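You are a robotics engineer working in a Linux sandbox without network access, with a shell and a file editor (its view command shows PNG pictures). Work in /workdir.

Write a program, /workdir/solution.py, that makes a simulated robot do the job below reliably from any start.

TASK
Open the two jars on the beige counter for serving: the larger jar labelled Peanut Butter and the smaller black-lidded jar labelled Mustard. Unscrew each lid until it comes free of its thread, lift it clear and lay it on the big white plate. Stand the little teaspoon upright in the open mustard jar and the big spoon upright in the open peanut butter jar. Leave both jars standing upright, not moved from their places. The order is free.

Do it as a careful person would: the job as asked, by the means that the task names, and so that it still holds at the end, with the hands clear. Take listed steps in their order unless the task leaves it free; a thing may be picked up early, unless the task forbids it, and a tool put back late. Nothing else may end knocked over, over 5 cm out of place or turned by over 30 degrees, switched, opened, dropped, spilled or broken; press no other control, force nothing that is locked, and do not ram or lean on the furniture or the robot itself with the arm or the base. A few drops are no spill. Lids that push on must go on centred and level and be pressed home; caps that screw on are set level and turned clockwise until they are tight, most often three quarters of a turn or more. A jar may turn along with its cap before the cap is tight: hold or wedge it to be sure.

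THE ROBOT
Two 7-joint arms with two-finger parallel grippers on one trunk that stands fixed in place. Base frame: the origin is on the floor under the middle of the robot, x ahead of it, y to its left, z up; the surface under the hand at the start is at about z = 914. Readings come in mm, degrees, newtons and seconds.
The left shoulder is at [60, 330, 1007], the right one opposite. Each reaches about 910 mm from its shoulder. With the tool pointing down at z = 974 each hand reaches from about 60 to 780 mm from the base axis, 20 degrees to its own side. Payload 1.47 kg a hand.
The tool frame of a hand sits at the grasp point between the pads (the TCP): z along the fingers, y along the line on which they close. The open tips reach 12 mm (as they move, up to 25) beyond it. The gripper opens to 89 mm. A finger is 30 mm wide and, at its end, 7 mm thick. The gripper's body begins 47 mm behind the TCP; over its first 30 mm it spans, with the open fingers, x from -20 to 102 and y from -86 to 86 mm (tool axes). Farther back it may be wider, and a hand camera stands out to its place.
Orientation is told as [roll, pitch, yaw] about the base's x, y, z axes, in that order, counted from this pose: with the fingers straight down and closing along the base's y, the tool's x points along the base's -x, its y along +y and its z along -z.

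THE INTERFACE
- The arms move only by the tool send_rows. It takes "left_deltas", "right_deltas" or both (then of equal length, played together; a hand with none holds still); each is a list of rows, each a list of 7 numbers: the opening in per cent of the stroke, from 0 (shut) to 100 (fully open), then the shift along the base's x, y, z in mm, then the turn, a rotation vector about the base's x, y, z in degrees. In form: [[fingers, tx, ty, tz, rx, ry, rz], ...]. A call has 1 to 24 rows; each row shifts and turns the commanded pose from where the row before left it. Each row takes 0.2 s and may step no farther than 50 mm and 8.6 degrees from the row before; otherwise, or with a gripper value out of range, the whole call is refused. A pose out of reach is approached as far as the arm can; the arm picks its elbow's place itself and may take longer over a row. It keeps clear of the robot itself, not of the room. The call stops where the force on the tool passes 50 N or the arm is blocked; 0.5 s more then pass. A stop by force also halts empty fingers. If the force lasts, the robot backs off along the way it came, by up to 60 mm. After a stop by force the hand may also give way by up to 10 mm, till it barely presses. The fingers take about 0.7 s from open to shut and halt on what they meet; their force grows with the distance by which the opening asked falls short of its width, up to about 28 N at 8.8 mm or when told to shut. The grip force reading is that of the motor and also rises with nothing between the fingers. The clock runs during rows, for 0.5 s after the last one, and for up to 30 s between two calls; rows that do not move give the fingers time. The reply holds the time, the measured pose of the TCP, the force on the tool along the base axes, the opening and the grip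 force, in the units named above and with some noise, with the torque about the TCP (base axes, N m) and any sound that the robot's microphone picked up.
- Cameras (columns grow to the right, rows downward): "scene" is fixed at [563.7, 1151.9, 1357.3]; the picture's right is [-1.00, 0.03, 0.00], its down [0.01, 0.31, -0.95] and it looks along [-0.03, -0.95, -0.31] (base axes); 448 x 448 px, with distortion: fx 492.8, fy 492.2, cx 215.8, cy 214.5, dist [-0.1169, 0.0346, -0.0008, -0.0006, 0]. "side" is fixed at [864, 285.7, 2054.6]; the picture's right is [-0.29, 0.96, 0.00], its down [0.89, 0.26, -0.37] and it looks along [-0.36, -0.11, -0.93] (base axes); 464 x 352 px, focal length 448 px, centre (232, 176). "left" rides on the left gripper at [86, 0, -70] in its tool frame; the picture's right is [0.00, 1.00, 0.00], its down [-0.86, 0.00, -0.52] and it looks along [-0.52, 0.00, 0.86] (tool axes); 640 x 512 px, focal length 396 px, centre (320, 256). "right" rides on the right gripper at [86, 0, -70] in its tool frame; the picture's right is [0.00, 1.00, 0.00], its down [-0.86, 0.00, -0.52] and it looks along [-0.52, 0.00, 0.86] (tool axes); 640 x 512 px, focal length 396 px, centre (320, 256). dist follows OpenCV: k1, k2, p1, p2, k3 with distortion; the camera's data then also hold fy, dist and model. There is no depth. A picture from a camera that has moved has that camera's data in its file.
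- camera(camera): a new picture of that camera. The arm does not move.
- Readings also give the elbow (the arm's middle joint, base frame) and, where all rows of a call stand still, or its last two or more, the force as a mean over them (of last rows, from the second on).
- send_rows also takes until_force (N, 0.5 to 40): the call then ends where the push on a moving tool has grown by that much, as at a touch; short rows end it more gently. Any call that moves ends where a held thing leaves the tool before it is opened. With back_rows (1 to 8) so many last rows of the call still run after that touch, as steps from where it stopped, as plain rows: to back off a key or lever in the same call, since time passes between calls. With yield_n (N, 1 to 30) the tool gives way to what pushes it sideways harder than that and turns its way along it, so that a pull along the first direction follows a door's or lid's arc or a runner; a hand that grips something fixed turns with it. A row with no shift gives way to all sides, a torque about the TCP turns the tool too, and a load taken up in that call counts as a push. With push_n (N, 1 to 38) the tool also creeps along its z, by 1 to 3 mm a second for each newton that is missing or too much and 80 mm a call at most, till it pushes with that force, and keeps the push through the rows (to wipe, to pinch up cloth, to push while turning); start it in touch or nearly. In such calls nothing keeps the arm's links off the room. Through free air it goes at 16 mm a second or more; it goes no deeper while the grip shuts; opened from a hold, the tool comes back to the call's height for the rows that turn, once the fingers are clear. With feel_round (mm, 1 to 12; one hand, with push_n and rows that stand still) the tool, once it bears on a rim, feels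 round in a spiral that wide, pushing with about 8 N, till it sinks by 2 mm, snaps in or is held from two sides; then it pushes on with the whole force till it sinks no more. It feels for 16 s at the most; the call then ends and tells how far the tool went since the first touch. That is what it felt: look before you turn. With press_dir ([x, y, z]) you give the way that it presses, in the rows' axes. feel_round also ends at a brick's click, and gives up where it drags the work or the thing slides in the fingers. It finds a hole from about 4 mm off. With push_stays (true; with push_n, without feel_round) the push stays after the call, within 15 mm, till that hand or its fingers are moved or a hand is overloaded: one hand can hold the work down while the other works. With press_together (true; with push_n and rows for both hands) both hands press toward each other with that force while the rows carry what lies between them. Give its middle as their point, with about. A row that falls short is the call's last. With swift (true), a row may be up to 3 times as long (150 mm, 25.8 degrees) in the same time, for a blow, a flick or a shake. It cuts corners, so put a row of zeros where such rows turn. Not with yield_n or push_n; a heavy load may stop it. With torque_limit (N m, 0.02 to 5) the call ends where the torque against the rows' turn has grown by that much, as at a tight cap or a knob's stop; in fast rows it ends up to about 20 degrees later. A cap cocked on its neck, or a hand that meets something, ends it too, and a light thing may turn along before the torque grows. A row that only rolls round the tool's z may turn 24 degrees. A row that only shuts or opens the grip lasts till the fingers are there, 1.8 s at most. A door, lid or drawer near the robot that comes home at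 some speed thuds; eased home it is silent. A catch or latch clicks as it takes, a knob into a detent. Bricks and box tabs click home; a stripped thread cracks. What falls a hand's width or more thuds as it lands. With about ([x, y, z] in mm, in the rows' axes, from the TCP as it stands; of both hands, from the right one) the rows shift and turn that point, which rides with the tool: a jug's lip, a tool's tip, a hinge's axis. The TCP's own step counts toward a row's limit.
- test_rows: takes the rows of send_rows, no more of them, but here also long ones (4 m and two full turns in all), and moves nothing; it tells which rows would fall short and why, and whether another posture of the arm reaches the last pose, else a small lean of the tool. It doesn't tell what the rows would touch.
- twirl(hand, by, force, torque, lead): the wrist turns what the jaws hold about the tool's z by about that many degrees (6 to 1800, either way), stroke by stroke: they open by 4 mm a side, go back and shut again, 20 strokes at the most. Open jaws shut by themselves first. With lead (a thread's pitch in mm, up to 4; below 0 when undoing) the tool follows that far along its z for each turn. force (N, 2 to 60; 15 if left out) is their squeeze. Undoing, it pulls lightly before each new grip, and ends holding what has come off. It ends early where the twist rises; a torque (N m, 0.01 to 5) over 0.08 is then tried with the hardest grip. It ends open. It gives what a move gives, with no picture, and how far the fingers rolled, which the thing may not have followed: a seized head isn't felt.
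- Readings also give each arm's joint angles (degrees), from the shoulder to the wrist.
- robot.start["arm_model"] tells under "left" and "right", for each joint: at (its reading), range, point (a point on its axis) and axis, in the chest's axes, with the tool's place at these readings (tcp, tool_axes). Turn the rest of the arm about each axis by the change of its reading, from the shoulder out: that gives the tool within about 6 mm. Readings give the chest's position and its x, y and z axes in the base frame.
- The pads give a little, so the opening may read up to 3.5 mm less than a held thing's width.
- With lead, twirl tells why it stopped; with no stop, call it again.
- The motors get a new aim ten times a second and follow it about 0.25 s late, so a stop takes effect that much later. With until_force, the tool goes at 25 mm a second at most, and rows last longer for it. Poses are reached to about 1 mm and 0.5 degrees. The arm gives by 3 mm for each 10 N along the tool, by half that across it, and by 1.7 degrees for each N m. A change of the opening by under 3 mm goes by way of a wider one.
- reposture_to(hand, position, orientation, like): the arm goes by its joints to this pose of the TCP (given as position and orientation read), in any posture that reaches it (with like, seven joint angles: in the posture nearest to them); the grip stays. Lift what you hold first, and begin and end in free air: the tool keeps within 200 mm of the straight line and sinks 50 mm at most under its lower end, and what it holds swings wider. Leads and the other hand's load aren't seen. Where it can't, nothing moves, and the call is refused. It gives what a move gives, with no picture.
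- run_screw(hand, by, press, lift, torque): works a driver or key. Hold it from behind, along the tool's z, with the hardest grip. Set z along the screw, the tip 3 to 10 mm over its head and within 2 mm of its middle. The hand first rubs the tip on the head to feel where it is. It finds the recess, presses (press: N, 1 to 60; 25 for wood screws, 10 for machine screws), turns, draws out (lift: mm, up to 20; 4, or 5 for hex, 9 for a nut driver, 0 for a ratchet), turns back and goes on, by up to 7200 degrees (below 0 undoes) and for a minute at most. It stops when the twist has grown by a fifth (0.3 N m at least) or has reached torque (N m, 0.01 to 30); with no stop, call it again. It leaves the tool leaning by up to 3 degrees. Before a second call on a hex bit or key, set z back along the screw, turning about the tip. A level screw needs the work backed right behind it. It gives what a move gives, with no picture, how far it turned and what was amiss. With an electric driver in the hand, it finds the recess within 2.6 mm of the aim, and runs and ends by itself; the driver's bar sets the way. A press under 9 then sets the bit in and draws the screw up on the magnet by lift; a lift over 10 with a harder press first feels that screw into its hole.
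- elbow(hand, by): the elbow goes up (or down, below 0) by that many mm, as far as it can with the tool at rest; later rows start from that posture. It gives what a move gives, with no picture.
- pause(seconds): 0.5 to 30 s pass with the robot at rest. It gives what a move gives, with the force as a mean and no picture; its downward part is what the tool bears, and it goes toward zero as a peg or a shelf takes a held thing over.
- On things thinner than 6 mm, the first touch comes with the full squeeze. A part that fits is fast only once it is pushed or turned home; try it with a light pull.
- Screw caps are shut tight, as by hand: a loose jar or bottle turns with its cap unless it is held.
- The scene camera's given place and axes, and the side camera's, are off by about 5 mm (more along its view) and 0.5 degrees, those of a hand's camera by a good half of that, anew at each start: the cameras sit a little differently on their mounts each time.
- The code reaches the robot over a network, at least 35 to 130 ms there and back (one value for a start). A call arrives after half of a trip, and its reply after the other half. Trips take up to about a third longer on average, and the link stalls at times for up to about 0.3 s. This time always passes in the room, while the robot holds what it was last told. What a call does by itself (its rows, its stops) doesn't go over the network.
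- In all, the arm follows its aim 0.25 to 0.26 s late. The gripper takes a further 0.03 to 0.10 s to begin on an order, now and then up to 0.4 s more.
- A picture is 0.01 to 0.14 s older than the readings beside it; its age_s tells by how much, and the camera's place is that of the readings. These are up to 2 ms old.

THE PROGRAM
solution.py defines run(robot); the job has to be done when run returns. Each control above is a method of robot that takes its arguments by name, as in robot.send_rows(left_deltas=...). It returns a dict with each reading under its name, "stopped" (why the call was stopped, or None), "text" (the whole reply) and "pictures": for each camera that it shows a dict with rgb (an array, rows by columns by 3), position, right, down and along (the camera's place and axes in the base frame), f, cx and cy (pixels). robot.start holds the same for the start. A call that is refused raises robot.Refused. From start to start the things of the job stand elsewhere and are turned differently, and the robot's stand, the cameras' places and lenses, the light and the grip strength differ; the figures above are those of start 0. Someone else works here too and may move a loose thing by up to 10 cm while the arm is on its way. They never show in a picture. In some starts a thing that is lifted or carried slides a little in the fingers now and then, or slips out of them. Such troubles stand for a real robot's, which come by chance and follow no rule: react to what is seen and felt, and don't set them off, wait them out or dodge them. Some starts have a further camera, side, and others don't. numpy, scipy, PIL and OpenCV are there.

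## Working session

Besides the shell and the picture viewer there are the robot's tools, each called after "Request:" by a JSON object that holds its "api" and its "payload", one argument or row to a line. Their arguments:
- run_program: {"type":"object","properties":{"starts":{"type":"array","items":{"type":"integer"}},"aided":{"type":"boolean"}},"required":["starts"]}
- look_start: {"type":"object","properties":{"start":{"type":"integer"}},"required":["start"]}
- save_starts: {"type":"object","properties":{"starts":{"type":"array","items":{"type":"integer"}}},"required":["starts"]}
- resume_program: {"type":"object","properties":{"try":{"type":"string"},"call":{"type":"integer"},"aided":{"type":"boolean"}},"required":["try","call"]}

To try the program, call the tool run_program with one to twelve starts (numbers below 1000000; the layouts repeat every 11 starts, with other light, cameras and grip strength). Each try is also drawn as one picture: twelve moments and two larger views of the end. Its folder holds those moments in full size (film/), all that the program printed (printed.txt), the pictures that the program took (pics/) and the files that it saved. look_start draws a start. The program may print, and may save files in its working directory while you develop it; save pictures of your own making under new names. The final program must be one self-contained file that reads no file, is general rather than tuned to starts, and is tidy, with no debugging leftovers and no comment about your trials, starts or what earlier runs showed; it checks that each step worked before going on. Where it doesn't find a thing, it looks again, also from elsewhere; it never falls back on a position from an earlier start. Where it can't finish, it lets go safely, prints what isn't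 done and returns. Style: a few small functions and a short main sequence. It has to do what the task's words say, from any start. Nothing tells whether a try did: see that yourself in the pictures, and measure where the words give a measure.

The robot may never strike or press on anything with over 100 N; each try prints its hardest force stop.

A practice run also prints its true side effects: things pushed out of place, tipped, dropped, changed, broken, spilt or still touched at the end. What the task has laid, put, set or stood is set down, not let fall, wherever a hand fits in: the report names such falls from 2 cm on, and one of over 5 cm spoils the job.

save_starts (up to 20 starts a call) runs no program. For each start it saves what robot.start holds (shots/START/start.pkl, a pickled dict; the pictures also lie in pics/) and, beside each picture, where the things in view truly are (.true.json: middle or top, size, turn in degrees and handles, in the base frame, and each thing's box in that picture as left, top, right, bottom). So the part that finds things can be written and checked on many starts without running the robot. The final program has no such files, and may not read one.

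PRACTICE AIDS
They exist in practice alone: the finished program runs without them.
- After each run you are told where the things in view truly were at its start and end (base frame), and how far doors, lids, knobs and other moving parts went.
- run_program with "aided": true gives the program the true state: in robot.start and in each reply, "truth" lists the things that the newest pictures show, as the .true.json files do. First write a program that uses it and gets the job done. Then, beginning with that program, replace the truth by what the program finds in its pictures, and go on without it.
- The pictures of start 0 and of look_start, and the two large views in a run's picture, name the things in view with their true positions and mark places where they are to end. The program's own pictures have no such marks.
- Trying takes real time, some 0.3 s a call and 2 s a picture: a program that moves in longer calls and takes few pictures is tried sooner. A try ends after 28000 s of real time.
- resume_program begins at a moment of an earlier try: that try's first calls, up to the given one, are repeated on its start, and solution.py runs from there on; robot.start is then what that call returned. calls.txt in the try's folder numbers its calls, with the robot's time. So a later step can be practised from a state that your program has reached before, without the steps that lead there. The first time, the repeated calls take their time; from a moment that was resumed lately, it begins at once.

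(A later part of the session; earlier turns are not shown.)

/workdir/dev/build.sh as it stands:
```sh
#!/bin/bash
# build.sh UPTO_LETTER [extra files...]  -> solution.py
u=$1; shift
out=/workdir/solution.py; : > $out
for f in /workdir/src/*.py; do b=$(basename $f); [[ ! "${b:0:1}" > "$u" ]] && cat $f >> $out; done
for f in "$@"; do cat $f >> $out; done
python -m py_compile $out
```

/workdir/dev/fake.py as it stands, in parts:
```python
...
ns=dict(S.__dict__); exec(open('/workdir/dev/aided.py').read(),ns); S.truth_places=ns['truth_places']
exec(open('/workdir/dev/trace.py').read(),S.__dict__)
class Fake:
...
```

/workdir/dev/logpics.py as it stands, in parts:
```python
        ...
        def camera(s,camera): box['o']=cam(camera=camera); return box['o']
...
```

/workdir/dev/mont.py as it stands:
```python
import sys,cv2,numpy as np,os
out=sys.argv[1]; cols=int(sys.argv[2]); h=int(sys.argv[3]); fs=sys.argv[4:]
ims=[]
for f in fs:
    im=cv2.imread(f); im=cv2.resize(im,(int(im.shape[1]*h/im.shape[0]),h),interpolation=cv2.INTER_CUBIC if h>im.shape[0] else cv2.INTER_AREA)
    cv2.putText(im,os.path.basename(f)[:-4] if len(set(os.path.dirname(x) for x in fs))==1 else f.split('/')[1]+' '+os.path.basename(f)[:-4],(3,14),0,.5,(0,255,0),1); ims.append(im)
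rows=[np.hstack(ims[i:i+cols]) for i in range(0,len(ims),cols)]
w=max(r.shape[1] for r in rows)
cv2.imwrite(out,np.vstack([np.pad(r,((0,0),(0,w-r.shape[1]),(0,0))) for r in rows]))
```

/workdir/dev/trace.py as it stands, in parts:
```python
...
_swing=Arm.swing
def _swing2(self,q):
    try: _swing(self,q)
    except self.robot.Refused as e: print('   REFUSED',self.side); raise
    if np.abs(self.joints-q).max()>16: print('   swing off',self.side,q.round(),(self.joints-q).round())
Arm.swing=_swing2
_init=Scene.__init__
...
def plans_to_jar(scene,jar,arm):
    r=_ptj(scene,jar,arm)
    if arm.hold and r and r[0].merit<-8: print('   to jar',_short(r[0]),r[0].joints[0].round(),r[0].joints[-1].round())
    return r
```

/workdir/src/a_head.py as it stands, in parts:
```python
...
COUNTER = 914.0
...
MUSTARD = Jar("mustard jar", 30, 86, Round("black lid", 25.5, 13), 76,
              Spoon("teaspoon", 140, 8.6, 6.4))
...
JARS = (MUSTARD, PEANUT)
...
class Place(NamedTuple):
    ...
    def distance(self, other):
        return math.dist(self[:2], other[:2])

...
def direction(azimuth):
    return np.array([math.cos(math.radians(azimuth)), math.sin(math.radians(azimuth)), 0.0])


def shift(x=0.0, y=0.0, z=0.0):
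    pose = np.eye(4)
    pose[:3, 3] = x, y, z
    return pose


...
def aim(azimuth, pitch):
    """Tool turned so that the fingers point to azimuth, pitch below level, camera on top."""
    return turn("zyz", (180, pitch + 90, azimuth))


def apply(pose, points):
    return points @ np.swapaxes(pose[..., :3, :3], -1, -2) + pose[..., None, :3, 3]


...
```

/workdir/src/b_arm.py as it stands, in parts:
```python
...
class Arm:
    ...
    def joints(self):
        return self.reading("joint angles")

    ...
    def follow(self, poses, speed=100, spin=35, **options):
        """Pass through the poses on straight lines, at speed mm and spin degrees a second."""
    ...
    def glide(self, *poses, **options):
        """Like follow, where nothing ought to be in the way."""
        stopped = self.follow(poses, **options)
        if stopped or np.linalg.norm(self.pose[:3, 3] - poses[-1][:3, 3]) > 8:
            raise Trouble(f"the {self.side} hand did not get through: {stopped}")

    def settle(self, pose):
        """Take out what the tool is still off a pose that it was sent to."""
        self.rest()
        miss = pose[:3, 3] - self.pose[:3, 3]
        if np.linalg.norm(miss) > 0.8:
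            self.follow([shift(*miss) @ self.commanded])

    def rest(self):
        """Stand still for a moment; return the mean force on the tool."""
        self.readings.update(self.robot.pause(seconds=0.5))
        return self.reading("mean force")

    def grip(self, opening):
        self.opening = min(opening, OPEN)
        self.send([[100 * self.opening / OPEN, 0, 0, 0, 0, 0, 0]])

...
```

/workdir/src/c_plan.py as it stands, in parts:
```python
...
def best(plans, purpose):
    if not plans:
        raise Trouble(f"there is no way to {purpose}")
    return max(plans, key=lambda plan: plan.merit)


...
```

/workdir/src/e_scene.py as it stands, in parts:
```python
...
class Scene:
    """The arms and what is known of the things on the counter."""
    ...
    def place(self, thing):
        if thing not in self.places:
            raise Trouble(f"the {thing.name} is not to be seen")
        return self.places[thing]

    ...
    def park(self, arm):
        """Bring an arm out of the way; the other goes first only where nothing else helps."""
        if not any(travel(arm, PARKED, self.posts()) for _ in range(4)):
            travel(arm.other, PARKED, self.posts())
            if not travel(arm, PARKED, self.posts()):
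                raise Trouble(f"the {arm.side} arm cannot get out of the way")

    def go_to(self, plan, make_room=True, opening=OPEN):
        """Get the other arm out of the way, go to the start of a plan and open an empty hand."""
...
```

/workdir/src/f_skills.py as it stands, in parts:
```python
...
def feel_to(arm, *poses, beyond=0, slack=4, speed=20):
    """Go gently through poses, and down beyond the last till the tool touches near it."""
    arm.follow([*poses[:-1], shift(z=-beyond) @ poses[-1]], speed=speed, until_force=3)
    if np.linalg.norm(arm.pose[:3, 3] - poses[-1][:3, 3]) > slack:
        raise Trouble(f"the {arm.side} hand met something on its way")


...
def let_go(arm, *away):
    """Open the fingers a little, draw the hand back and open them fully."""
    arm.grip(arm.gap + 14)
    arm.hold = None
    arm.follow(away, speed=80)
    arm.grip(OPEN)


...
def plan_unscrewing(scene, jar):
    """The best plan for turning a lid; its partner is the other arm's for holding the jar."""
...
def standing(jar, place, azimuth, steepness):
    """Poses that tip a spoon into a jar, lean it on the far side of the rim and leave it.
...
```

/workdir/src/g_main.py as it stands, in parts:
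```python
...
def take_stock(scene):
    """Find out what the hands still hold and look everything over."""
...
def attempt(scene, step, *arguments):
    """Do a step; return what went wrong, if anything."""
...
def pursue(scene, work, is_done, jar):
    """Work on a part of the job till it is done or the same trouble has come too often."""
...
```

```bash
cd /workdir; python dev/mont.py dev/m0.png 3 480 runs/052_start302/pics/{247,262}_left.png runs/052_start303/pics/237_left.png runs/052_start310/pics/511_left.png runs/052_start304/pics/205_right.png runs/052_start303/pics/200_right.png; cat dev/logpics.py; cat dev/spoonwatch.py | head -40; cat dev/e10.py | head -40
```

```text
# ---- practice only: logs the pictures and compares what was found with the truth, if there is one
import pickle, inspect
LOG=[]
def truth_places(truth):
    out={}
    for t in truth:
        n=t['name']; c=t['centre']
        if n=='lid':
            jar=MUSTARD if max(t['size'])<60 else PEANUT
            h=c[2]-COUNTER-jar.lid.height/2
            if h<130: out[jar.lid]=Place(c[0],c[1],jar.lid_seat if h>40 else 6 if h>3 else 0)
        elif n in('spoon','teaspoon'):
            if abs(t['tilt']-90)>45 and COUNTER<c[2]<COUNTER+40: out[(PEANUT if n=='spoon' else MUSTARD).spoon]=Place(c[0],c[1],0,t['yaw'])
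        else:
            k={'dinner plate':PLATE,'salt shaker':SHAKER,MUSTARD.name:MUSTARD,PEANUT.name:PEANUT}.get(n)
            if k: out[k]=Place(*c[:2])
    return out
_pinit=Picture.__init__
def _pinit2(self,arm,**kw):
    cam=arm.robot.camera; box={}
    class R:
        def __getattr__(s,k): return getattr(rob,k)
        def camera(s,camera): box['o']=cam(camera=camera); return box['o']
    rob=arm.robot; arm.robot=R()
    try: _pinit(self,arm,**kw)
    finally: arm.robot=rob
    o=box['o']; p=dict(o['pictures'][arm.side]); p['truth']=o.get('truth',[]); self.truth=truth_places(p['truth'])
    p['by']=[{'look_at':'look_down'}.get(f.function,f.function) for f in inspect.stack()[1:7] if f.function!='g'][:3]; p['side']=arm.side
    p['readings']={k:v for k,v in arm.readings.items() if k.startswith(('left_','right_','time'))}
    p['holds']={a.side:a.hold and (a.hold.thing.name,a.hold.grip,a.hold.width) for a in(arm,arm.other)}
    p['png']=cv2.imencode('.jpg',p.pop('rgb'),[cv2.IMWRITE_JPEG_QUALITY,97,cv2.IMWRITE_JPEG_SAMPLING_FACTOR,cv2.IMWRITE_JPEG_SAMPLING_FACTOR_444])[1]; LOG.append(p)
    with open('log.pks','ab') as f: pickle.dump(({k:arm.robot.start[k] for k in('arm_model','chest position')},p),f)
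Picture.__init__=_pinit2
_fa,_fn=find_all,find_near
def find_all(pictures,edges,wanted):
    F=_fa(pictures,edges,wanted); T={}
    for p in pictures: T.update(p.truth)
    if T: print('   survey',len(LOG),' '.join(f"{t.name[:5]}:{'%.0f'%F[t].distance(T[t]) if t in F and t in T else 'FALSE' if t in F else 'MISSED' if t in T else '-'}" for t in wanted))
    else: print('   survey',len(LOG),' '.join(f"{t.name[:5]}:{np.round(F[t]).astype(int).tolist() if t in F else '-'}" for t in wanted))
    return F
def find_near(picture,thing,place):
    f=_fn(picture,thing,place); t=picture.truth.get(thing)
    if t and (f.distance(t)>2.5 if f else True): print('   near',len(LOG)-1,thing.name,'err',f and np.round(np.subtract(f,t),1),'was off',round(place.distance(t)))
    return f
# ---- practice only: prints how a spoon truly sits in the hand and in the jar
def _spoon_state(arm, truth, spoon):
    for t in truth:
        if t['name'] == ('teaspoon' if spoon == MUSTARD.spoon else 'spoon') and 'handles' in t:
            c, h = apply(np.linalg.inv(arm.pose), np.array([t['centre'], t['handles'][0]]))
            return f"centre {c.round(1)} droop {math.degrees(math.atan2(c[2] - h[2], h[0] - c[0])):.0f} tilt {t['tilt']} z {t['centre'][2]} gap {arm.gap} force {arm.reading('finger_force')}"
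_oh = overhang
def overhang(arm, hold):
    o = _oh(arm, hold); print('   END', len(LOG) - 1, hold.thing.name, 'ref', hold.overhang, 'now', o, _spoon_state(arm, LOG[-1]['truth'], hold.thing)); return o
_ft = feel_to
def feel_to(arm, *poses, **k):
    _ft(arm, *poses, **k)
    if k.get('speed') == 7: print('   FLOOR dz %.1f' % (arm.pose[2, 3] - poses[-1][2, 3]), 'stopped', bool(arm.readings['stopped']), arm.reading('wrist_force'), _spoon_state(arm, arm.readings.get('truth', []), arm.hold.thing))
_isst = is_standing
def is_standing(pictures, jar, place):
    r = _isst(pictures, jar, place); print('   STANDS', len(LOG) - 1, jar.name, r, [(t['centre'], t['tilt']) for t in LOG[-1]['truth'] if t['name'] == ('teaspoon' if jar == MUSTARD else 'spoon')]); return r


# ---- practice only: pictures of a held spoon, straight and tilted in the fingers
def in_hand(arm, tag):
    Picture(arm); LOG[-1]['tag'] = tag
    for t in LOG[-1]['truth']:
        if t['name'] == ('teaspoon' if arm.hold.thing == MUSTARD.spoon else 'spoon'):
            c, h = apply(np.linalg.inv(arm.pose), np.array([t['centre'], t['handles'][0]]))
            print('   HELD', len(LOG) - 1, tag, t['name'], 'centre', c.round(1), 'droop %.0f' % math.degrees(math.atan2(c[2] - h[2], h[0] - c[0])), 'gap', arm.gap, arm.reading('finger_force'))
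def trial(scene, jar, pitch):
    base = handle_hold(jar); grip = aim(180, pitch) @ shift(z=-tip_reach(18))
    corners = np.array([(x, y, tip_reach(18)) for x in (-15, 15) for y in (-10, 10)])
    hold = base._replace(grip=shift(base.grip[0, 3], 0, -apply(grip, corners)[:, 2].min()) @ grip)
    here = scene.place(jar.spoon)
    scene.places.pop(jar.lid, None)
    plan = best([p for arm in scene.arms if plans_to_jar(scene, jar, arm) for p in plans_at(arm, hold, {here: 0}, scene.posts(jar.spoon))], 'take')
    pick_up(scene, plan, hold); arm = plan.arm; up = arm.commanded
    in_hand(arm, f'above {pitch}')
    scene.places.pop(jar.lid, None)
    way = best(plans_to_jar(scene, jar, arm), 'reach'); scene.go_to(way); poses = [shift(z=25) @ p for p in way.poses[:4]]
    arm.glide(poses[0]); in_hand(arm, f'stage0 {pitch}')
    arm.glide(*poses[1:]); in_hand(arm, f'stage3 {pitch}')
    arm.glide(*poses[2::-1])
    set_aside(scene, arm)
def run(robot):
    scene = Scene(robot); take_stock(scene)
    for jar in JARS:
        for pitch in (90, 102):
            if attempt(scene, trial, jar, pitch): take_stock(scene)
```

View /workdir/dev/m0.png

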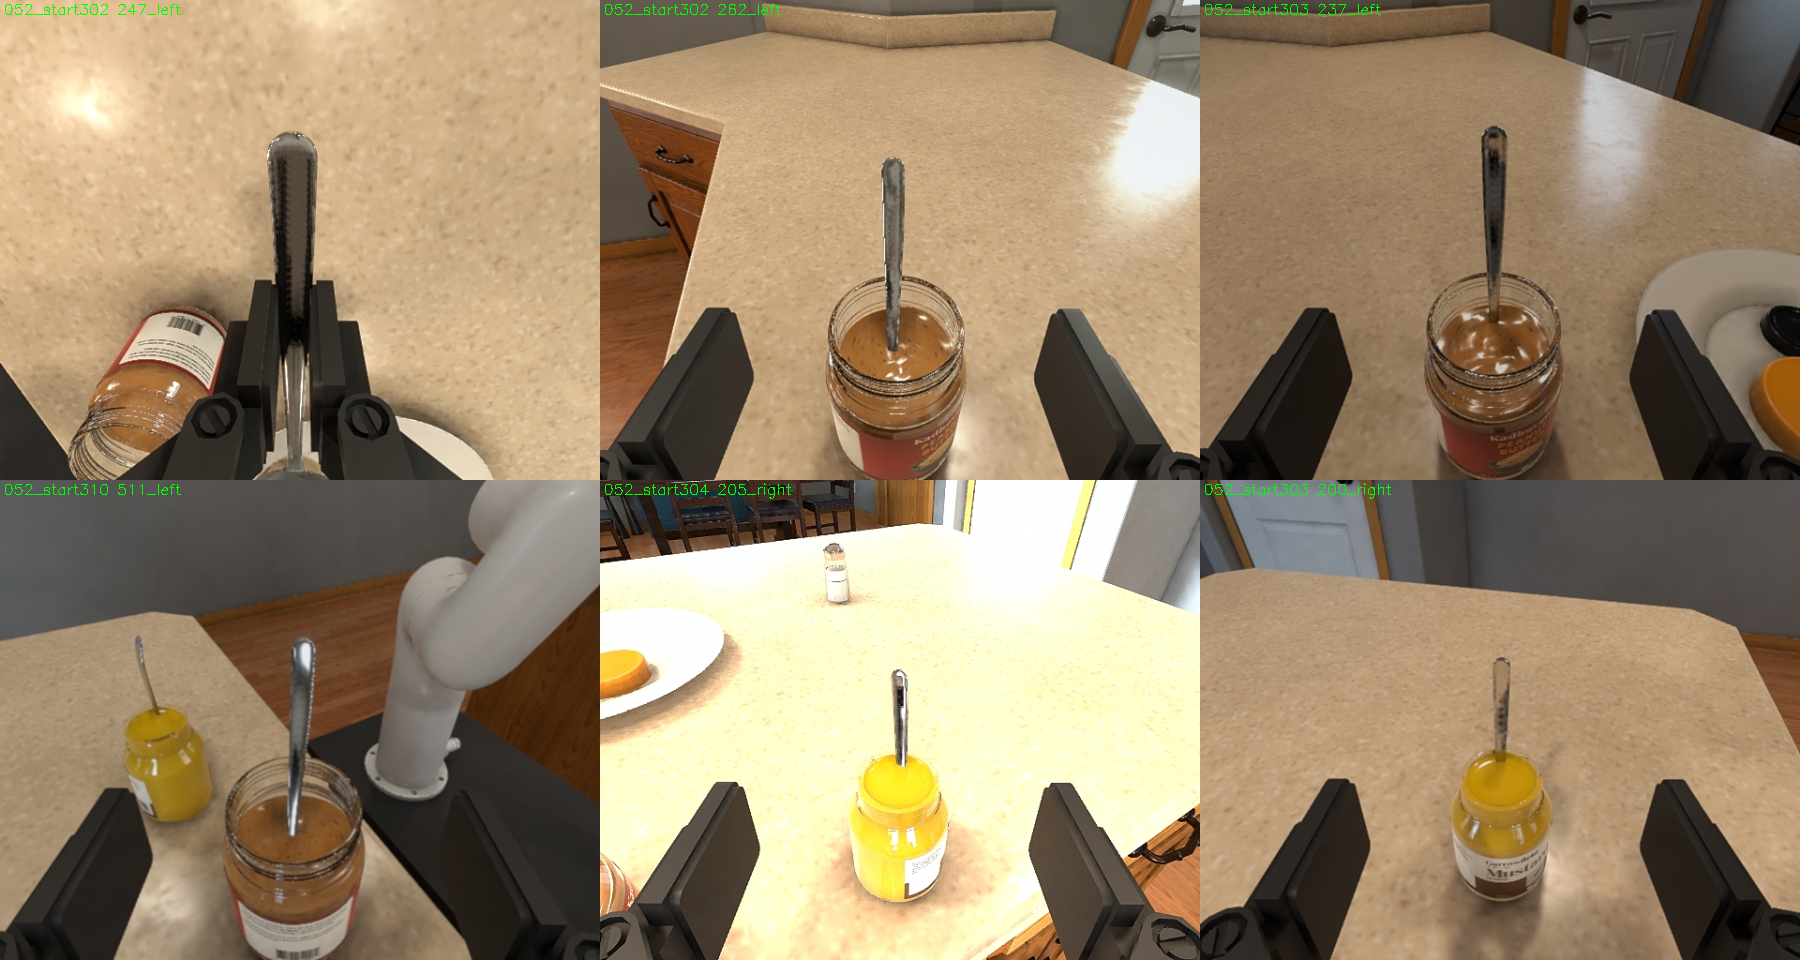

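```bash
cd /workdir; grep -H "FLOOR\|STANDS" runs/*/printed.txt | cut -c6-230 | tail -70; ls dev/e*.py | xargs head -qn3 | grep practice
```

```text
050_start102/printed.txt:   STANDS 43 mustard jar True [([642.0, -164.0, 985.0], 103)]
050_start102/printed.txt:   FLOOR dz -6.3 stopped True [ 0.1 -2.2  0.2] centre [-27.2   0.5  19.8] droop 4 tilt 85 z 1012.0 gap 10.5 force 28.2
050_start102/printed.txt:   STANDS 49 peanut butter jar True [([548.0, 317.0, 1000.0], 62)]
050_start103/printed.txt:   FLOOR dz -3.1 stopped True [-1.4 -2.   1.6] centre [-30.6   0.   18.6] droop 1 tilt 83 z 1012.0 gap 10.7 force 28.0
050_start103/printed.txt:   STANDS 128 peanut butter jar True [([575.0, 278.0, 1000.0], 63)]
050_start104/printed.txt:   FLOOR dz -1.5 stopped True [-0.5  1.2  0. ] centre [-33.9   2.4  18.1] droop -3 tilt 83 z 987.0 gap 7.6 force 15.5
050_start104/printed.txt:   STANDS 79 mustard jar True [([457.0, -312.0, 986.0], 80)]
050_start104/printed.txt:   FLOOR dz -2.2 stopped True [-0.6 -2.2  1.3] centre [-31.5  -0.1  19.1] droop 4 tilt 85 z 1012.0 gap 10.8 force 28.1
050_start104/printed.txt:   STANDS 88 peanut butter jar True [([536.0, 293.0, 1000.0], 62)]
050_start203/printed.txt:   FLOOR dz -6.8 stopped True [ 0.7 -0.1  0.8] centre [-34.6   2.3  11.1] droop -13 tilt 74 z 982.0 gap 7.4 force 5.1
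050_start203/printed.txt:   STANDS 39 mustard jar True [([455.0, -303.0, 982.0], 74)]
050_start203/printed.txt:   FLOOR dz -0.4 stopped True [-0.1 -0.2  0.6] centre [-33.4  -0.4  18.2] droop 1 tilt 84 z 1012.0 gap 10.7 force 28.1
050_start203/printed.txt:   STANDS 48 peanut butter jar True [([539.0, 307.0, 1012.0], 84)]
050_start206/printed.txt:   FLOOR dz -2.8 stopped True [-1.  0.  0.] centre [-32.7   1.   17.8] droop -3 tilt 82 z 987.0 gap 8.5 force 4.6
050_start206/printed.txt:   STANDS 19 mustard jar True [([481.0, -188.0, 987.0], 82)]
050_start206/printed.txt:   FLOOR dz -4.2 stopped True [0.6 0.4 0.2] centre [-30.8   0.1  16.7] droop -1 tilt 82 z 1011.0 gap 11.1 force 28.0
050_start206/printed.txt:   STANDS 28 peanut butter jar True [([599.0, -178.0, 1011.0], 82)]
050_start207/printed.txt:   FLOOR dz -1.6 stopped True [-1.3  0.1  1. ] centre [-33.5  -0.3  16.2] droop -1 tilt 82 z 1011.0 gap 10.9 force 27.9
050_start207/printed.txt:   STANDS 147 peanut butter jar True [([404.0, 12.0, 1011.0], 82)]
050_start208/printed.txt:   FLOOR dz 3.0 stopped True [-0.9  0.1  1.2] centre [-39.2  -0.2  41.3] droop 19 tilt 82 z 983.0 gap 9.0 force 8.6
050_start208/printed.txt:   STANDS 47 mustard jar False [([383.0, -179.0, 981.0], 74)]
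050_start208/printed.txt:   STANDS 63 mustard jar True [([383.0, -179.0, 981.0], 74)]
050_start208/printed.txt:   FLOOR dz -0.8 stopped True [-0.6 -0.4  0.3] centre [-34.4   0.5  15.8] droop -0 tilt 84 z 1011.0 gap 10.7 force 28.0
050_start208/printed.txt:   STANDS 90 peanut butter jar True [([473.0, 177.0, 1011.0], 82)]
# ---- practice only: pictures of a held spoon, straight and tilted in the fingers
# ---- practice only: the seat check on straight, tilted and overturned spoons
# ---- practice only: the spoons alone, the lids taken as laid
# ---- practice only: slides with each kind of pinch
# ---- practice only: drags with the shut fingertips
# ---- practice only: puts each spoon against its jar before the program proper goes for it
# ---- practice only: shows how the held spoon sits in the hand
```

```bash
cd /workdir; sed -n 24,31p runs/052_start307/calls.txt; python - <<'E'
import re
s=open('dev/trace.py').read()
s=s.replace("""    try: _swing(self,q)
    except self.robot.Refused as e: print('   REFUSED',self.side); raise
    if np.abs(self.joints-q).max()>16: print('   swing off',self.side,q.round(),(self.joints-q).round())
""","""    q0=self.joints
    try: _swing(self,q)
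    except self.robot.Refused as e: print('   REFUSED',self.side,q0.round(),q.round(),str(e)[:200]); raise
    except Trouble as e: print('   swing trouble',self.side,'from',q0.round(),'to',q.round(),'got',self.joints.round(),self.readings['text'][:200]); raise
    if np.abs(self.joints-q).max()>16: print('   swing off',self.side,q.round(),(self.joints-q).round())
""")
open('dev/trace.py','w').write(s)
E
cat > dev/e12.py <<'E'


# ---- practice only: lets a spoon go at several distances from the rim
def state(arm, jar):
    truth = arm.robot.camera(camera=arm.side)['truth']
    s = next(t for t in truth if t['name'] == ('teaspoon' if jar == MUSTARD else 'spoon'))
    j = next((t for t in truth if t['name'] == jar.name), None)
    return s, j
def tell(arm, jar, place, az):
    f = arm.rest(); s, j = state(arm, jar); R = np.array([direction(az), direction(az + 90), (0, 0, 1)])
    c = R @ (np.array(s['centre']) - (*place[:2], COUNTER))
    return s, f"c {c.round(1)} tilt {s['tilt']} F {(R @ f).round(1)} jar {j and (R @ (np.array(j['centre']) - (*place[:2], COUNTER))).round(0)} {j and j['tilt']}"
def stand_spoon(scene, jar, arm):
    plan = best(plans_to_jar(scene, jar, arm), "reach"); scene.go_to(plan)
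    *way_in, floor, away = plan.poses; az = plan.choice[0]; place = scene.place(jar); hold = arm.hold
    arm.glide(*way_in[:2], speed=60); arm.settle(way_in[1]); feel_to(arm, *way_in[2:])
    for back in (3, 5, 8, 5, 3, 0, 11, 5, -3, 5, -3):
        off = shift(*-back * direction(az))
        arm.follow([off @ way_in[-1]], speed=30, spin=15)
        feel_to(arm, off @ floor, beyond=10, slack=20, speed=7)
        _, before = tell(arm, jar, place, az)
        arm.grip(arm.gap + 6); arm.grip(arm.gap + 14)
        s, after = tell(arm, jar, place, az)
        print(f'   LET {jar.spoon.name} back {back}: {before}  ->  {after}', flush=True)
        c, h = np.array(s['centre']), np.array(s['handles'][0])
        if (h - c) @ direction(az) < 0: break
        P = shift(*c) @ aim(az, 90 - s['tilt']) @ shift(33, 0, -16.5)
        P = P @ shift(y=0.7 * apply(np.linalg.inv(P), h[None])[0, 1])
        arm.follow([P], speed=30, spin=15); arm.grip(hold.width + 4); arm.grip(hold.opening)
        if not arm.pinches: print('   no grip'); break
        arm.follow([shift(z=15) @ P], speed=30)
    let_go(arm, away); scene.standing.add(jar.spoon)
def run(robot):
    scene = Scene(robot); take_stock(scene)
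    if scene.place(MUSTARD).distance((367, -151)) < 10:
        for _ in range(3):
            plan = plan_unscrewing(scene, MUSTARD)
            attempt(scene, Scene.go_to, plan.partner); scene.park(plan.partner.arm)
        return
    for jar in JARS: pursue(scene, work_on_lid, lid_is_done, jar)
    for jar in JARS: pursue(scene, work_on_spoon, spoon_is_done, jar)
E
dev/build.sh g dev/trace.py dev/e12.py
```

```text
24 46.8 s reposture_to
25 48.4 s reposture_to
26 52.4 s reposture_to
27 53.5 s pause
28 54.6 s pause
29 56.8 s reposture_to
30 58.2 s reposture_to
31 59.7 s reposture_to
```

Request:
{"api": "run_program", "payload": {
  "starts": [302,304,307],
  "aided": true
}}

```text
start 302: the program ran to its end; ended at 643 s after 425 calls; force stops 0; side effects: mustard jar tipped; spilled 126 ml or g; mustard jar was pushed out of place; something was spilt; picture: runs/053_start302/film.png
truly, at the start (base frame, mm): peanut butter jar middle [531.0, 279.0, 969.0], turned 26.0 degrees; dinner plate middle [629.0, 58.0, 926.0], turned 178.0 degrees; mustard jar middle [455.0, -295.0, 957.0], turned -136.0 degrees; teaspoon middle [618.0, -211.0, 921.0], turned 37.0 degrees; spoon middle [772.0, 266.0, 923.0], turned -168.0 degrees; lid middle [531.0, 279.0, 1017.0], turned 26.0 degrees; lid middle [455.0, -295.0, 997.0], turned -136.0 degrees
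truly, at the end (base frame, mm): peanut butter jar middle [535.0, 238.0, 969.0], turned 21.0 degrees; dinner plate middle [629.0, 58.0, 926.0], turned 178.0 degrees; mustard jar middle [521.0, -279.0, 944.0], turned -82.0 degrees; teaspoon middle [472.0, -344.0, 922.0], turned 102.0 degrees; spoon middle [536.0, 253.0, 1000.0], turned -93.0 degrees; lid middle [625.0, 90.0, 930.0], turned 12.0 degrees; lid middle [654.0, 19.0, 927.0], turned -153.0 degrees; salt shaker middle [850.0, -269.0, 958.0], turned -90.0 degrees
97.] [ -21.   14.  -20.  112.   61.  119. -138.]
   LET teaspoon back 3: c [25.9 -0.7 69. ] tilt 99 F [ 0.1 -0.4  0.7] jar [ 16. -65.  30.] 90  ->  c [-50.1 -15.8   8. ] tilt 176 F [-0.1  0.  -0.1] jar [ 16. -65.  30.] 90
[436] pick_up <left [775.0, 266.0, 0.0, 192.0] merit -12.7><left [690, 360, 0.0, 237.0] merit -9.1> hold big spoon ->  cpu 0.4 
[447] put_down left [690.0, 360.0, 0.0, 237.0] ->  cpu 0.3 z 1032.8 gap 88.7
[447] shift_spoon peanut butter jar ->  cpu 1.4 
[466] pick_up <left [692.0, 361.0, 0.0, 237.0] merit -2.7> hold big spoon ->  cpu 0.4 
   LET big spoon back 3: c [24.   0.9 97. ] tilt 82 F [-0.1  0.2  0.4] jar [-0.  1. 55.] 0  ->  c [15.  -3.1 87. ] tilt 63 F [-0.2  0.1  0.2] jar [-0.  1. 55.] 0
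   STOP left stopped in row 4 (left hand): the held thing left the tool; the commanded pose is now the measured one [ 535.6  291.7 1057.4]
   LET big spoon back 5: c [16.  -6.1 89. ] tilt 61 F [-1.6 -0.   0.4] jar [-2. -4. 55.] 0  ->  c [16.   1.9 89. ] tilt 61 F [-1.4 -0.4  0.5] jar [-1. -4. 56.] 1
   LET big spoon back 8: c [20.  -0.1 98. ] tilt 85 F [0.1 0.1 0.3] jar [-2.  1. 55.] 0  ->  c [13.  -0.1 87. ] tilt 62 F [ 0.4 -0.   0.2] jar [-2.  1. 55.] 0
   LET big spoon back 5: c [26.  -0.1 97. ] tilt 83 F [-0.2 -0.4  0.3] jar [-2. -4. 55.] 0  ->  c [26.  -0.1 97. ] tilt 83 F [ 0.1  0.4 -0.2] jar [-2. -4. 55.] 0
   LET big spoon back 3: c [24.   0.9 97. ] tilt 81 F [0.2 0.1 0.2] jar [-2. -4. 55.] 0  ->  c [25.   0.9 97. ] tilt 81 F [-0.2  0.2 -0.1] jar [-2. -4. 55.] 0
   LET big spoon back 0: c [28.  -1.1 97. ] tilt 81 F [-1.4 -0.5 -0.2] jar [-1. -4. 55.] 1  ->  c [13.  -2.1 87. ] tilt 62 F [-0.2  0.  -0. ] jar [-2. -4. 55.] 0
   LET big spoon back 11: c [15.  -0.1 98. ] tilt 83 F [-0.   0.2  0.4] jar [-7. -2. 55.] 0  ->  c [21.  -1.1 96. ] tilt 79 F [-0.  -0.1  0.2] jar [-7. -2. 55.] 0
   LET big spoon back 5: c [23.  -0.1 98. ] tilt 83 F [-1.3 -0.   0.4] jar [-6. -2. 55.] 0  ->  c [ 9.  -3.1 87. ] tilt 64 F [ 0.1 -0.2 -0.2] jar [-7. -2. 55.] 0
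   LET big spoon back -3: c [26.   0.9 97. ] tilt 80 F [-1.3 -0.3  0. ] jar [-7. -2. 57.] 5  ->  c [ 2.  -0.1 87. ] tilt 63 F [ 0.1 -0.1 -0.1] jar [-13.  -3.  55.] 0
   LET big spoon back 5: c [11.  -1.1 97. ] tilt 76 F [-1.3 -0.3 -0. ] jar [-19.  -0.  56.] 3  ->  c [-7.  -3.1 87. ] tilt 63 F [-0.4 -0.2 -0. ] jar [-22.  -0.  55.] 0
   LET big spoon back -3: c [20.  -0.1 96. ] tilt 74 F [-0.8  0.2  0.1] jar [-18.  -1.  59.] 11  ->  c [-16.   -4.1  87. ] tilt 63 F [ 0.1  0.  -0. ] jar [-31.  -5.  55.] 0

start 304: the program ran to its end; ended at 617 s after 396 calls; force stops 0; side effects: none; picture: runs/053_start304/film.png
truly, at the start (base frame, mm): peanut butter jar middle [399.0, 120.0, 969.0], turned 19.0 degrees; dinner plate middle [759.0, 125.0, 926.0], turned 85.0 degrees; mustard jar middle [385.0, -58.0, 957.0], turned 2.0 degrees; teaspoon middle [572.0, -247.0, 921.0], turned -25.0 degrees; spoon middle [788.0, 434.0, 923.0], turned 14.0 degrees; lid middle [399.0, 120.0, 1017.0], turned 19.0 degrees; lid middle [385.0, -58.0, 997.0], turned 2.0 degrees
truly, at the end (base frame, mm): peanut butter jar middle [388.0, 112.0, 969.0], turned 23.0 degrees; dinner plate middle [759.0, 125.0, 926.0], turned 85.0 degrees; mustard jar middle [385.0, -54.0, 957.0], turned 2.0 degrees; teaspoon middle [396.0, -63.0, 987.0], turned -167.0 degrees; spoon middle [402.0, 118.0, 1000.0], turned -154.0 degrees; lid middle [727.0, 115.0, 930.0], turned 132.0 degrees
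] 0  ->  c [13.8 -2.1 73. ] tilt 100 F [ 0.1 -0.2 -0.2] jar [ 1. -2. 43.] 0
   no grip
   swing off right [ 51.   2.  16.  96. -31.  72.  75.] [-19.   0.  19.   0.  -1.   0.   1.]
[404] pick_up <left [791.0, 435.0, 0.0, 14.0] merit -13.4><left [690, 420, 0.0, 59.0] merit -8.5> hold big spoon ->  cpu 0.3 
[415] put_down left [690.0, 420.0, 0.0, 59.0] ->  cpu 0.3 z 1033.7 gap 88.1
[415] shift_spoon peanut butter jar ->  cpu 2.9 
   swing off right [ 54.   1.  14.  96. -31.  72.  75.] [-21.   0.  22.   0.  -1.   0.   1.]
[436] pick_up <left [690.0, 420.0, 0.0, 60.0] merit -3.1> hold big spoon ->  cpu 0.3 
   to jar <left [30, -94.0, 0.0] merit -16.4> [ 66.  12. -43.  87.   2.  79.  53.] [ 70. -12.  10. 138. -70. 100. 130.]
   LET big spoon back 3: c [27.6  0.5 98. ] tilt 85 F [-0.  0.  0.] jar [ 0. -1. 55.] 0  ->  c [29.   0.9 98. ] tilt 84 F [-0.  -0.1 -0.1] jar [ 0. -1. 55.] 0
   LET big spoon back 5: c [23.5 -0.6 97. ] tilt 82 F [-0.1 -0.2  0.3] jar [ 0. -1. 55.] 0  ->  c [28.  -0.8 97. ] tilt 80 F [-0. -0. -0.] jar [ 0. -1. 55.] 0
   LET big spoon back 8: c [21.3 -0.4 97. ] tilt 82 F [-0.2 -0.   0.2] jar [ 0. -1. 55.] 0  ->  c [27.6  0.5 96. ] tilt 79 F [ 0.2  0.1 -0.1] jar [ 0. -1. 55.] 0
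   LET big spoon back 5: c [26.7  1.  98. ] tilt 88 F [-0.1 -0.   0.5] jar [ 0. -1. 55.] 0  ->  c [29.8  0.4 98. ] tilt 86 F [-0.   0.3 -0.2] jar [ 0. -1. 55.] 0
   LET big spoon back 3: c [24.9 -0.2 97. ] tilt 82 F [0.1 0.1 0.3] jar [ 0. -1. 55.] 0  ->  c [28.  -0.8 97. ] tilt 80 F [0.1 0.  0.1] jar [ 0. -1. 55.] 0
   LET big spoon back 0: c [26.7  1.  97. ] tilt 82 F [ 0.2 -0.2  0.2] jar [ 0. -1. 55.] 0  ->  c [28.1  1.4 97. ] tilt 81 F [-0.1 -0.  -0. ] jar [ 0. -1. 55.] 0
   LET big spoon back 11: c [16.8 -0.2 97. ] tilt 82 F [ 0.4 -0.4  0.6] jar [ 0. -1. 55.] 0  ->  c [25.7 -0.7 95. ] tilt 76 F [ 0.3 -0.1 -0.1] jar [ 0. -1. 55.] 0
   LET big spoon back 5: c [24.   0.3 97. ] tilt 82 F [-0.3 -0.   0.1] jar [ 0. -1. 55.] 0  ->  c [27.1 -0.3 96. ] tilt 79 F [ 0.1  0.1 -0.1] jar [ 0. -1. 55.] 0
   LET big spoon back -3: c [29.5  1.8 97. ] tilt 82 F [-1.7  0.   0. ] jar [ 1. -0. 55.] 1  ->  c [15.4 -0.5 87. ] tilt 63 F [-0.  -0.1  0.2] jar [ 0. -1. 55.] 0
   LET big spoon back 5: c [20.4  0.1 97. ] tilt 81 F [ 0.  -0.   0.2] jar [-4. -1. 55.] 0  ->  c [22.6 -0.1 96. ] tilt 80 F [-0.1 -0.1 -0. ] jar [-4. -1. 55.] 0
   LET big spoon back -3: c [31.5 -0.6 97. ] tilt 80 F [-1.4 -0.5  0.3] jar [-1. -0. 57.] 4  ->  c [10. -2. 87.] tilt 62 F [ 0.2 -0.  -0.1] jar [-5. -2. 55.] 0

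start 307: the program ran to its end; ended at 83 s after 42 calls; force stops 0; side effects: none; picture: runs/053_start307/film.png
truly, at the start (base frame, mm): peanut butter jar middle [486.0, 204.0, 969.0], turned -17.0 degrees; dinner plate middle [807.0, -20.0, 926.0], turned -90.0 degrees; mustard jar middle [367.0, -151.0, 957.0], turned -129.0 degrees; teaspoon middle [732.0, -381.0, 921.0], turned 168.0 degrees; spoon middle [640.0, 327.0, 923.0], turned 54.0 degrees; lid middle [367.0, -151.0, 997.0], turned -129.0 degrees; lid middle [486.0, 204.0, 1017.0], turned -17.0 degrees
truly, at the end (base frame, mm): peanut butter jar middle [486.0, 204.0, 969.0], turned -17.0 degrees; dinner plate middle [807.0, -20.0, 926.0], turned -90.0 degrees; mustard jar middle [367.0, -151.0, 957.0], turned -129.0 degrees; teaspoon middle [732.0, -381.0, 921.0], turned 168.0 degrees; spoon middle [640.0, 327.0, 923.0], turned 54.0 degrees
   REFUSED left [  51.  -17.   -8.   73.   -3.  124. -138.] [-13.  23.   5.  44.   3.  82.  -8.] it found no way there; nothing moved
[27] plan_unscrewing mustard jar -> <right [165, 35] merit -34.7><left [340, 24] merit -14.6> cpu 2.4 
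   swing trouble left from [-26. -34.   2. 105.  13.  81. -22.] to [ 45. -13. -11. 105.  58.   1. -37.] got [ 138.  -39.  -57.   82.   90.  -44. -110.] time: 51.7
left_position: [584.3, 66.0, 1393.2]
left_orientation: [82.9, 66.2, -132.0]
left_wrist_force: [-0.1, -0.2, -0.3]
left_moment: [-0.01, -0.02, 0.01]
left_finger_gap: 88.8
left_finger_force: 0
Trouble: the left arm took another posture than was planned
[58] plan_unscrewing mustard jar -> <right [165, 45] merit -35.4><left [340, 24] merit -14.8> cpu 2.8 
   REFUSED left [-33. -25.  -1.  75.  -1. 100. -39.] [  5. -16.  -5.  85.  34.  60. -36.] it found no way there; nothing moved
[75] plan_unscrewing mustard jar -> <right [150, 35] merit -36.9><left [340, 24] merit -14.9> cpu 2.4 
   swing trouble left from [-33. -26.  -1.  76.  -1. 100. -39.] to [ -7. -14.   8.  82.  25.  59. -48.] got [-95. -38.  45.  77.  80.  89. -68.] time: 81.0
left_position: [566.8, 235.5, 1430.4]
left_orientation: [-32.1, 50.8, 116.5]
left_wrist_force: [-0.4, 0.9, 0.0]
left_moment: [0.0, -0.01, 0.04]
left_finger_gap: 88.8
left_finger_force: 0.1

Trouble: the left arm took another posture than was planned
```

```bash
cd /workdir; dev/build.sh g; grep -v "big spoon back" runs/053_start302/printed.txt | cut -c1-250; echo; grep -v "big spoon back" runs/053_start304/printed.txt | cut -c1-250; ls -la --time-style=full-iso runs/053_start30*/film.png
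```

```text
[27] plan_unscrewing mustard jar -> <left [285, 60] merit -27.3><right [110, 16] merit -17.1> cpu 2.4 
[131] put_down left [653.0, 19.0, 6.0, 0.0] ->  cpu 0.2 z 1037.7 gap 88.7
[131] plan_unscrewing peanut butter jar -> <left [15, 105] merit -18.8><right [20, 10] merit -12.1> cpu 3.9 
[246] put_down left [626.0, 92.0, 6.0, 90.0] ->  cpu 0.2 z 1031.5 gap 88.8
[270] pick_up <right [619.0, -211.0, 0.0, 37.0] merit -13.9> hold teaspoon ->  cpu 0.3 
   LET teaspoon back 3: c [15.6 -0.3 73. ] tilt 85 F [ 0.1  0.3 -0.4] jar [-0. -1. 43.] 0  ->  c [16.5 -0.6 73. ] tilt 84 F [-0.  -0.1  0.2] jar [-0. -1. 43.] 0
   LET teaspoon back 5: c [ 8.3 -0.4 73. ] tilt 81 F [-0.  -0.1 -0.1] jar [-0. -1. 43.] 0  ->  c [13.4 -0.7 71. ] tilt 74 F [0.  0.2 0. ] jar [-0. -1. 43.] 0
   LET teaspoon back 8: c [ 6.4  0.1 73. ] tilt 82 F [-0.1  0.2 -0.2] jar [-0. -1. 43.] 0  ->  c [11.7  0.7 70. ] tilt 73 F [-0.1 -0.   0. ] jar [-0. -1. 43.] 0
   LET teaspoon back 5: c [ 9.8  1.3 72. ] tilt 80 F [-0.2 -0.3  0.1] jar [ 0. -0. 43.] 0  ->  c [13.6  0.2 71. ] tilt 76 F [ 0.2  0.1 -0.1] jar [ 0. -0. 43.] 0
Trouble: the right hand met something on its way
   to jar <right [90, -70.0, 1.0] merit -10.8> [ -4.  -2.   3. 103.  33.  82. -97.] [ -21.   14.  -20.  112.   61.  119. -138.]
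   LET teaspoon back 3: c [25.9 -0.7 69. ] tilt 99 F [ 0.1 -0.4  0.7] jar [ 16. -65.  30.] 90  ->  c [-50.1 -15.8   8. ] tilt 176 F [-0.1  0.  -0.1] jar [ 16. -65.  30.] 90
[436] pick_up <left [775.0, 266.0, 0.0, 192.0] merit -12.7><left [690, 360, 0.0, 237.0] merit -9.1> hold big spoon ->  cpu 0.4 
[447] put_down left [690.0, 360.0, 0.0, 237.0] ->  cpu 0.3 z 1032.8 gap 88.7
[447] shift_spoon peanut butter jar ->  cpu 1.4 
[466] pick_up <left [692.0, 361.0, 0.0, 237.0] merit -2.7> hold big spoon ->  cpu 0.4 
   STOP left stopped in row 4 (left hand): the held thing left the tool; the commanded pose is now the measured one [ 535.6  291.7 1057.4]

[26] plan_unscrewing mustard jar -> <left [315, 60] merit -32.8><right [140, 16] merit -17.0> cpu 2.3 
[133] put_down left [785.0, 163.0, 6.0, 345.0] ->  cpu 0.2 z 1037.2 gap 88.9
[133] plan_unscrewing peanut butter jar -> <left [0, 105] merit -20.1><right [0, 10] merit -12.2> cpu 3.4 
   swing off right [ 70.  -1.  10. 117. -85.  77. 115.] [-19.  -0.  18.   0.   0.  -1.  -0.]
[243] put_down left [727.0, 115.0, 6.0, 210.0] ->  cpu 0.2 z 1034.1 gap 88.7
[268] pick_up <right [572.0, -246.0, 0.0, 336.0] merit -3.3> hold teaspoon ->  cpu 0.4 
   to jar <right [330, 70.0, 1.0] merit -13.2> [ 64.  -0. -16. 102. -34.  74.  87.] [ 75.   4.  11. 125. -67. 105. 134.]
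   swing trouble right from [ 39.  -1. -12. 102. -26.  86.  26.] to [ 64.  -0. -16. 102. -34.  74.  87.] got [ 47.  -0.   0. 102. -32.  74.  83.] time: 278.8
left_position: [326.5, 517.8, 1398.8]
left_orientation: [-20.3, 22.4, 171.0]
left_wrist_force: [-0.5, 0.0, 0.1]
left_moment: [-0.02, -0.01, 0.01]
left_finger_gap: 88.7
left_finger_force: 0
Trouble: the right arm was stopped: stopped (right hand): the held thing left the tool; the commanded pose is now the measured one
[336] pick_up <right [505.0, -237.0, 0.0, 186.0] merit -1.0> hold teaspoon ->  cpu 0.3 
   to jar <right [330, 70.0, 1.0] merit -11.3> [ 59.   0. -11. 102. -34.  74.  87.] [ 71.   4.  16. 125. -67. 106. 134.]
   swing off right [ 59.   0. -11. 102. -34.  74.  87.] [-34.  -0.  34.   0.  -0.   0.  -0.]
   LET teaspoon back 3: c [13.8 -2.1 73. ] tilt 100 F [-0.1 -0.1  0.4] jar [ 1. -2. 43.] 0  ->  c [13.8 -2.1 73. ] tilt 100 F [ 0.1 -0.2 -0.2] jar [ 1. -2. 43.] 0
   no grip
   swing off right [ 51.   2.  16.  96. -31.  72.  75.] [-19.   0.  19.   0.  -1.   0.   1.]
[404] pick_up <left [791.0, 435.0, 0.0, 14.0] merit -13.4><left [690, 420, 0.0, 59.0] merit -8.5> hold big spoon ->  cpu 0.3 
[415] put_down left [690.0, 420.0, 0.0, 59.0] ->  cpu 0.3 z 1033.7 gap 88.1
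[415] shift_spoon peanut butter jar ->  cpu 2.9 
   swing off right [ 54.   1.  14.  96. -31.  72.  75.] [-21.   0.  22.   0.  -1.   0.   1.]
[436] pick_up <left [690.0, 420.0, 0.0, 60.0] merit -3.1> hold big spoon ->  cpu 0.3 
   to jar <left [30, -94.0, 0.0] merit -16.4> [ 66.  12. -43.  87.   2.  79.  53.] [ 70. -12.  10. 138. -70. 100. 130.]
-rw-r--r-- 1 agent agent 1224376 1970-01-01 00:00:00.000000000 +0000 runs/053_start302/film.png
-rw-r--r-- 1 agent agent 1179621 1970-01-01 00:00:00.000000000 +0000 runs/053_start304/film.png
-rw-r--r-- 1 agent agent 1149127 1970-01-01 00:00:00.000000000 +0000 runs/053_start307/film.png
```

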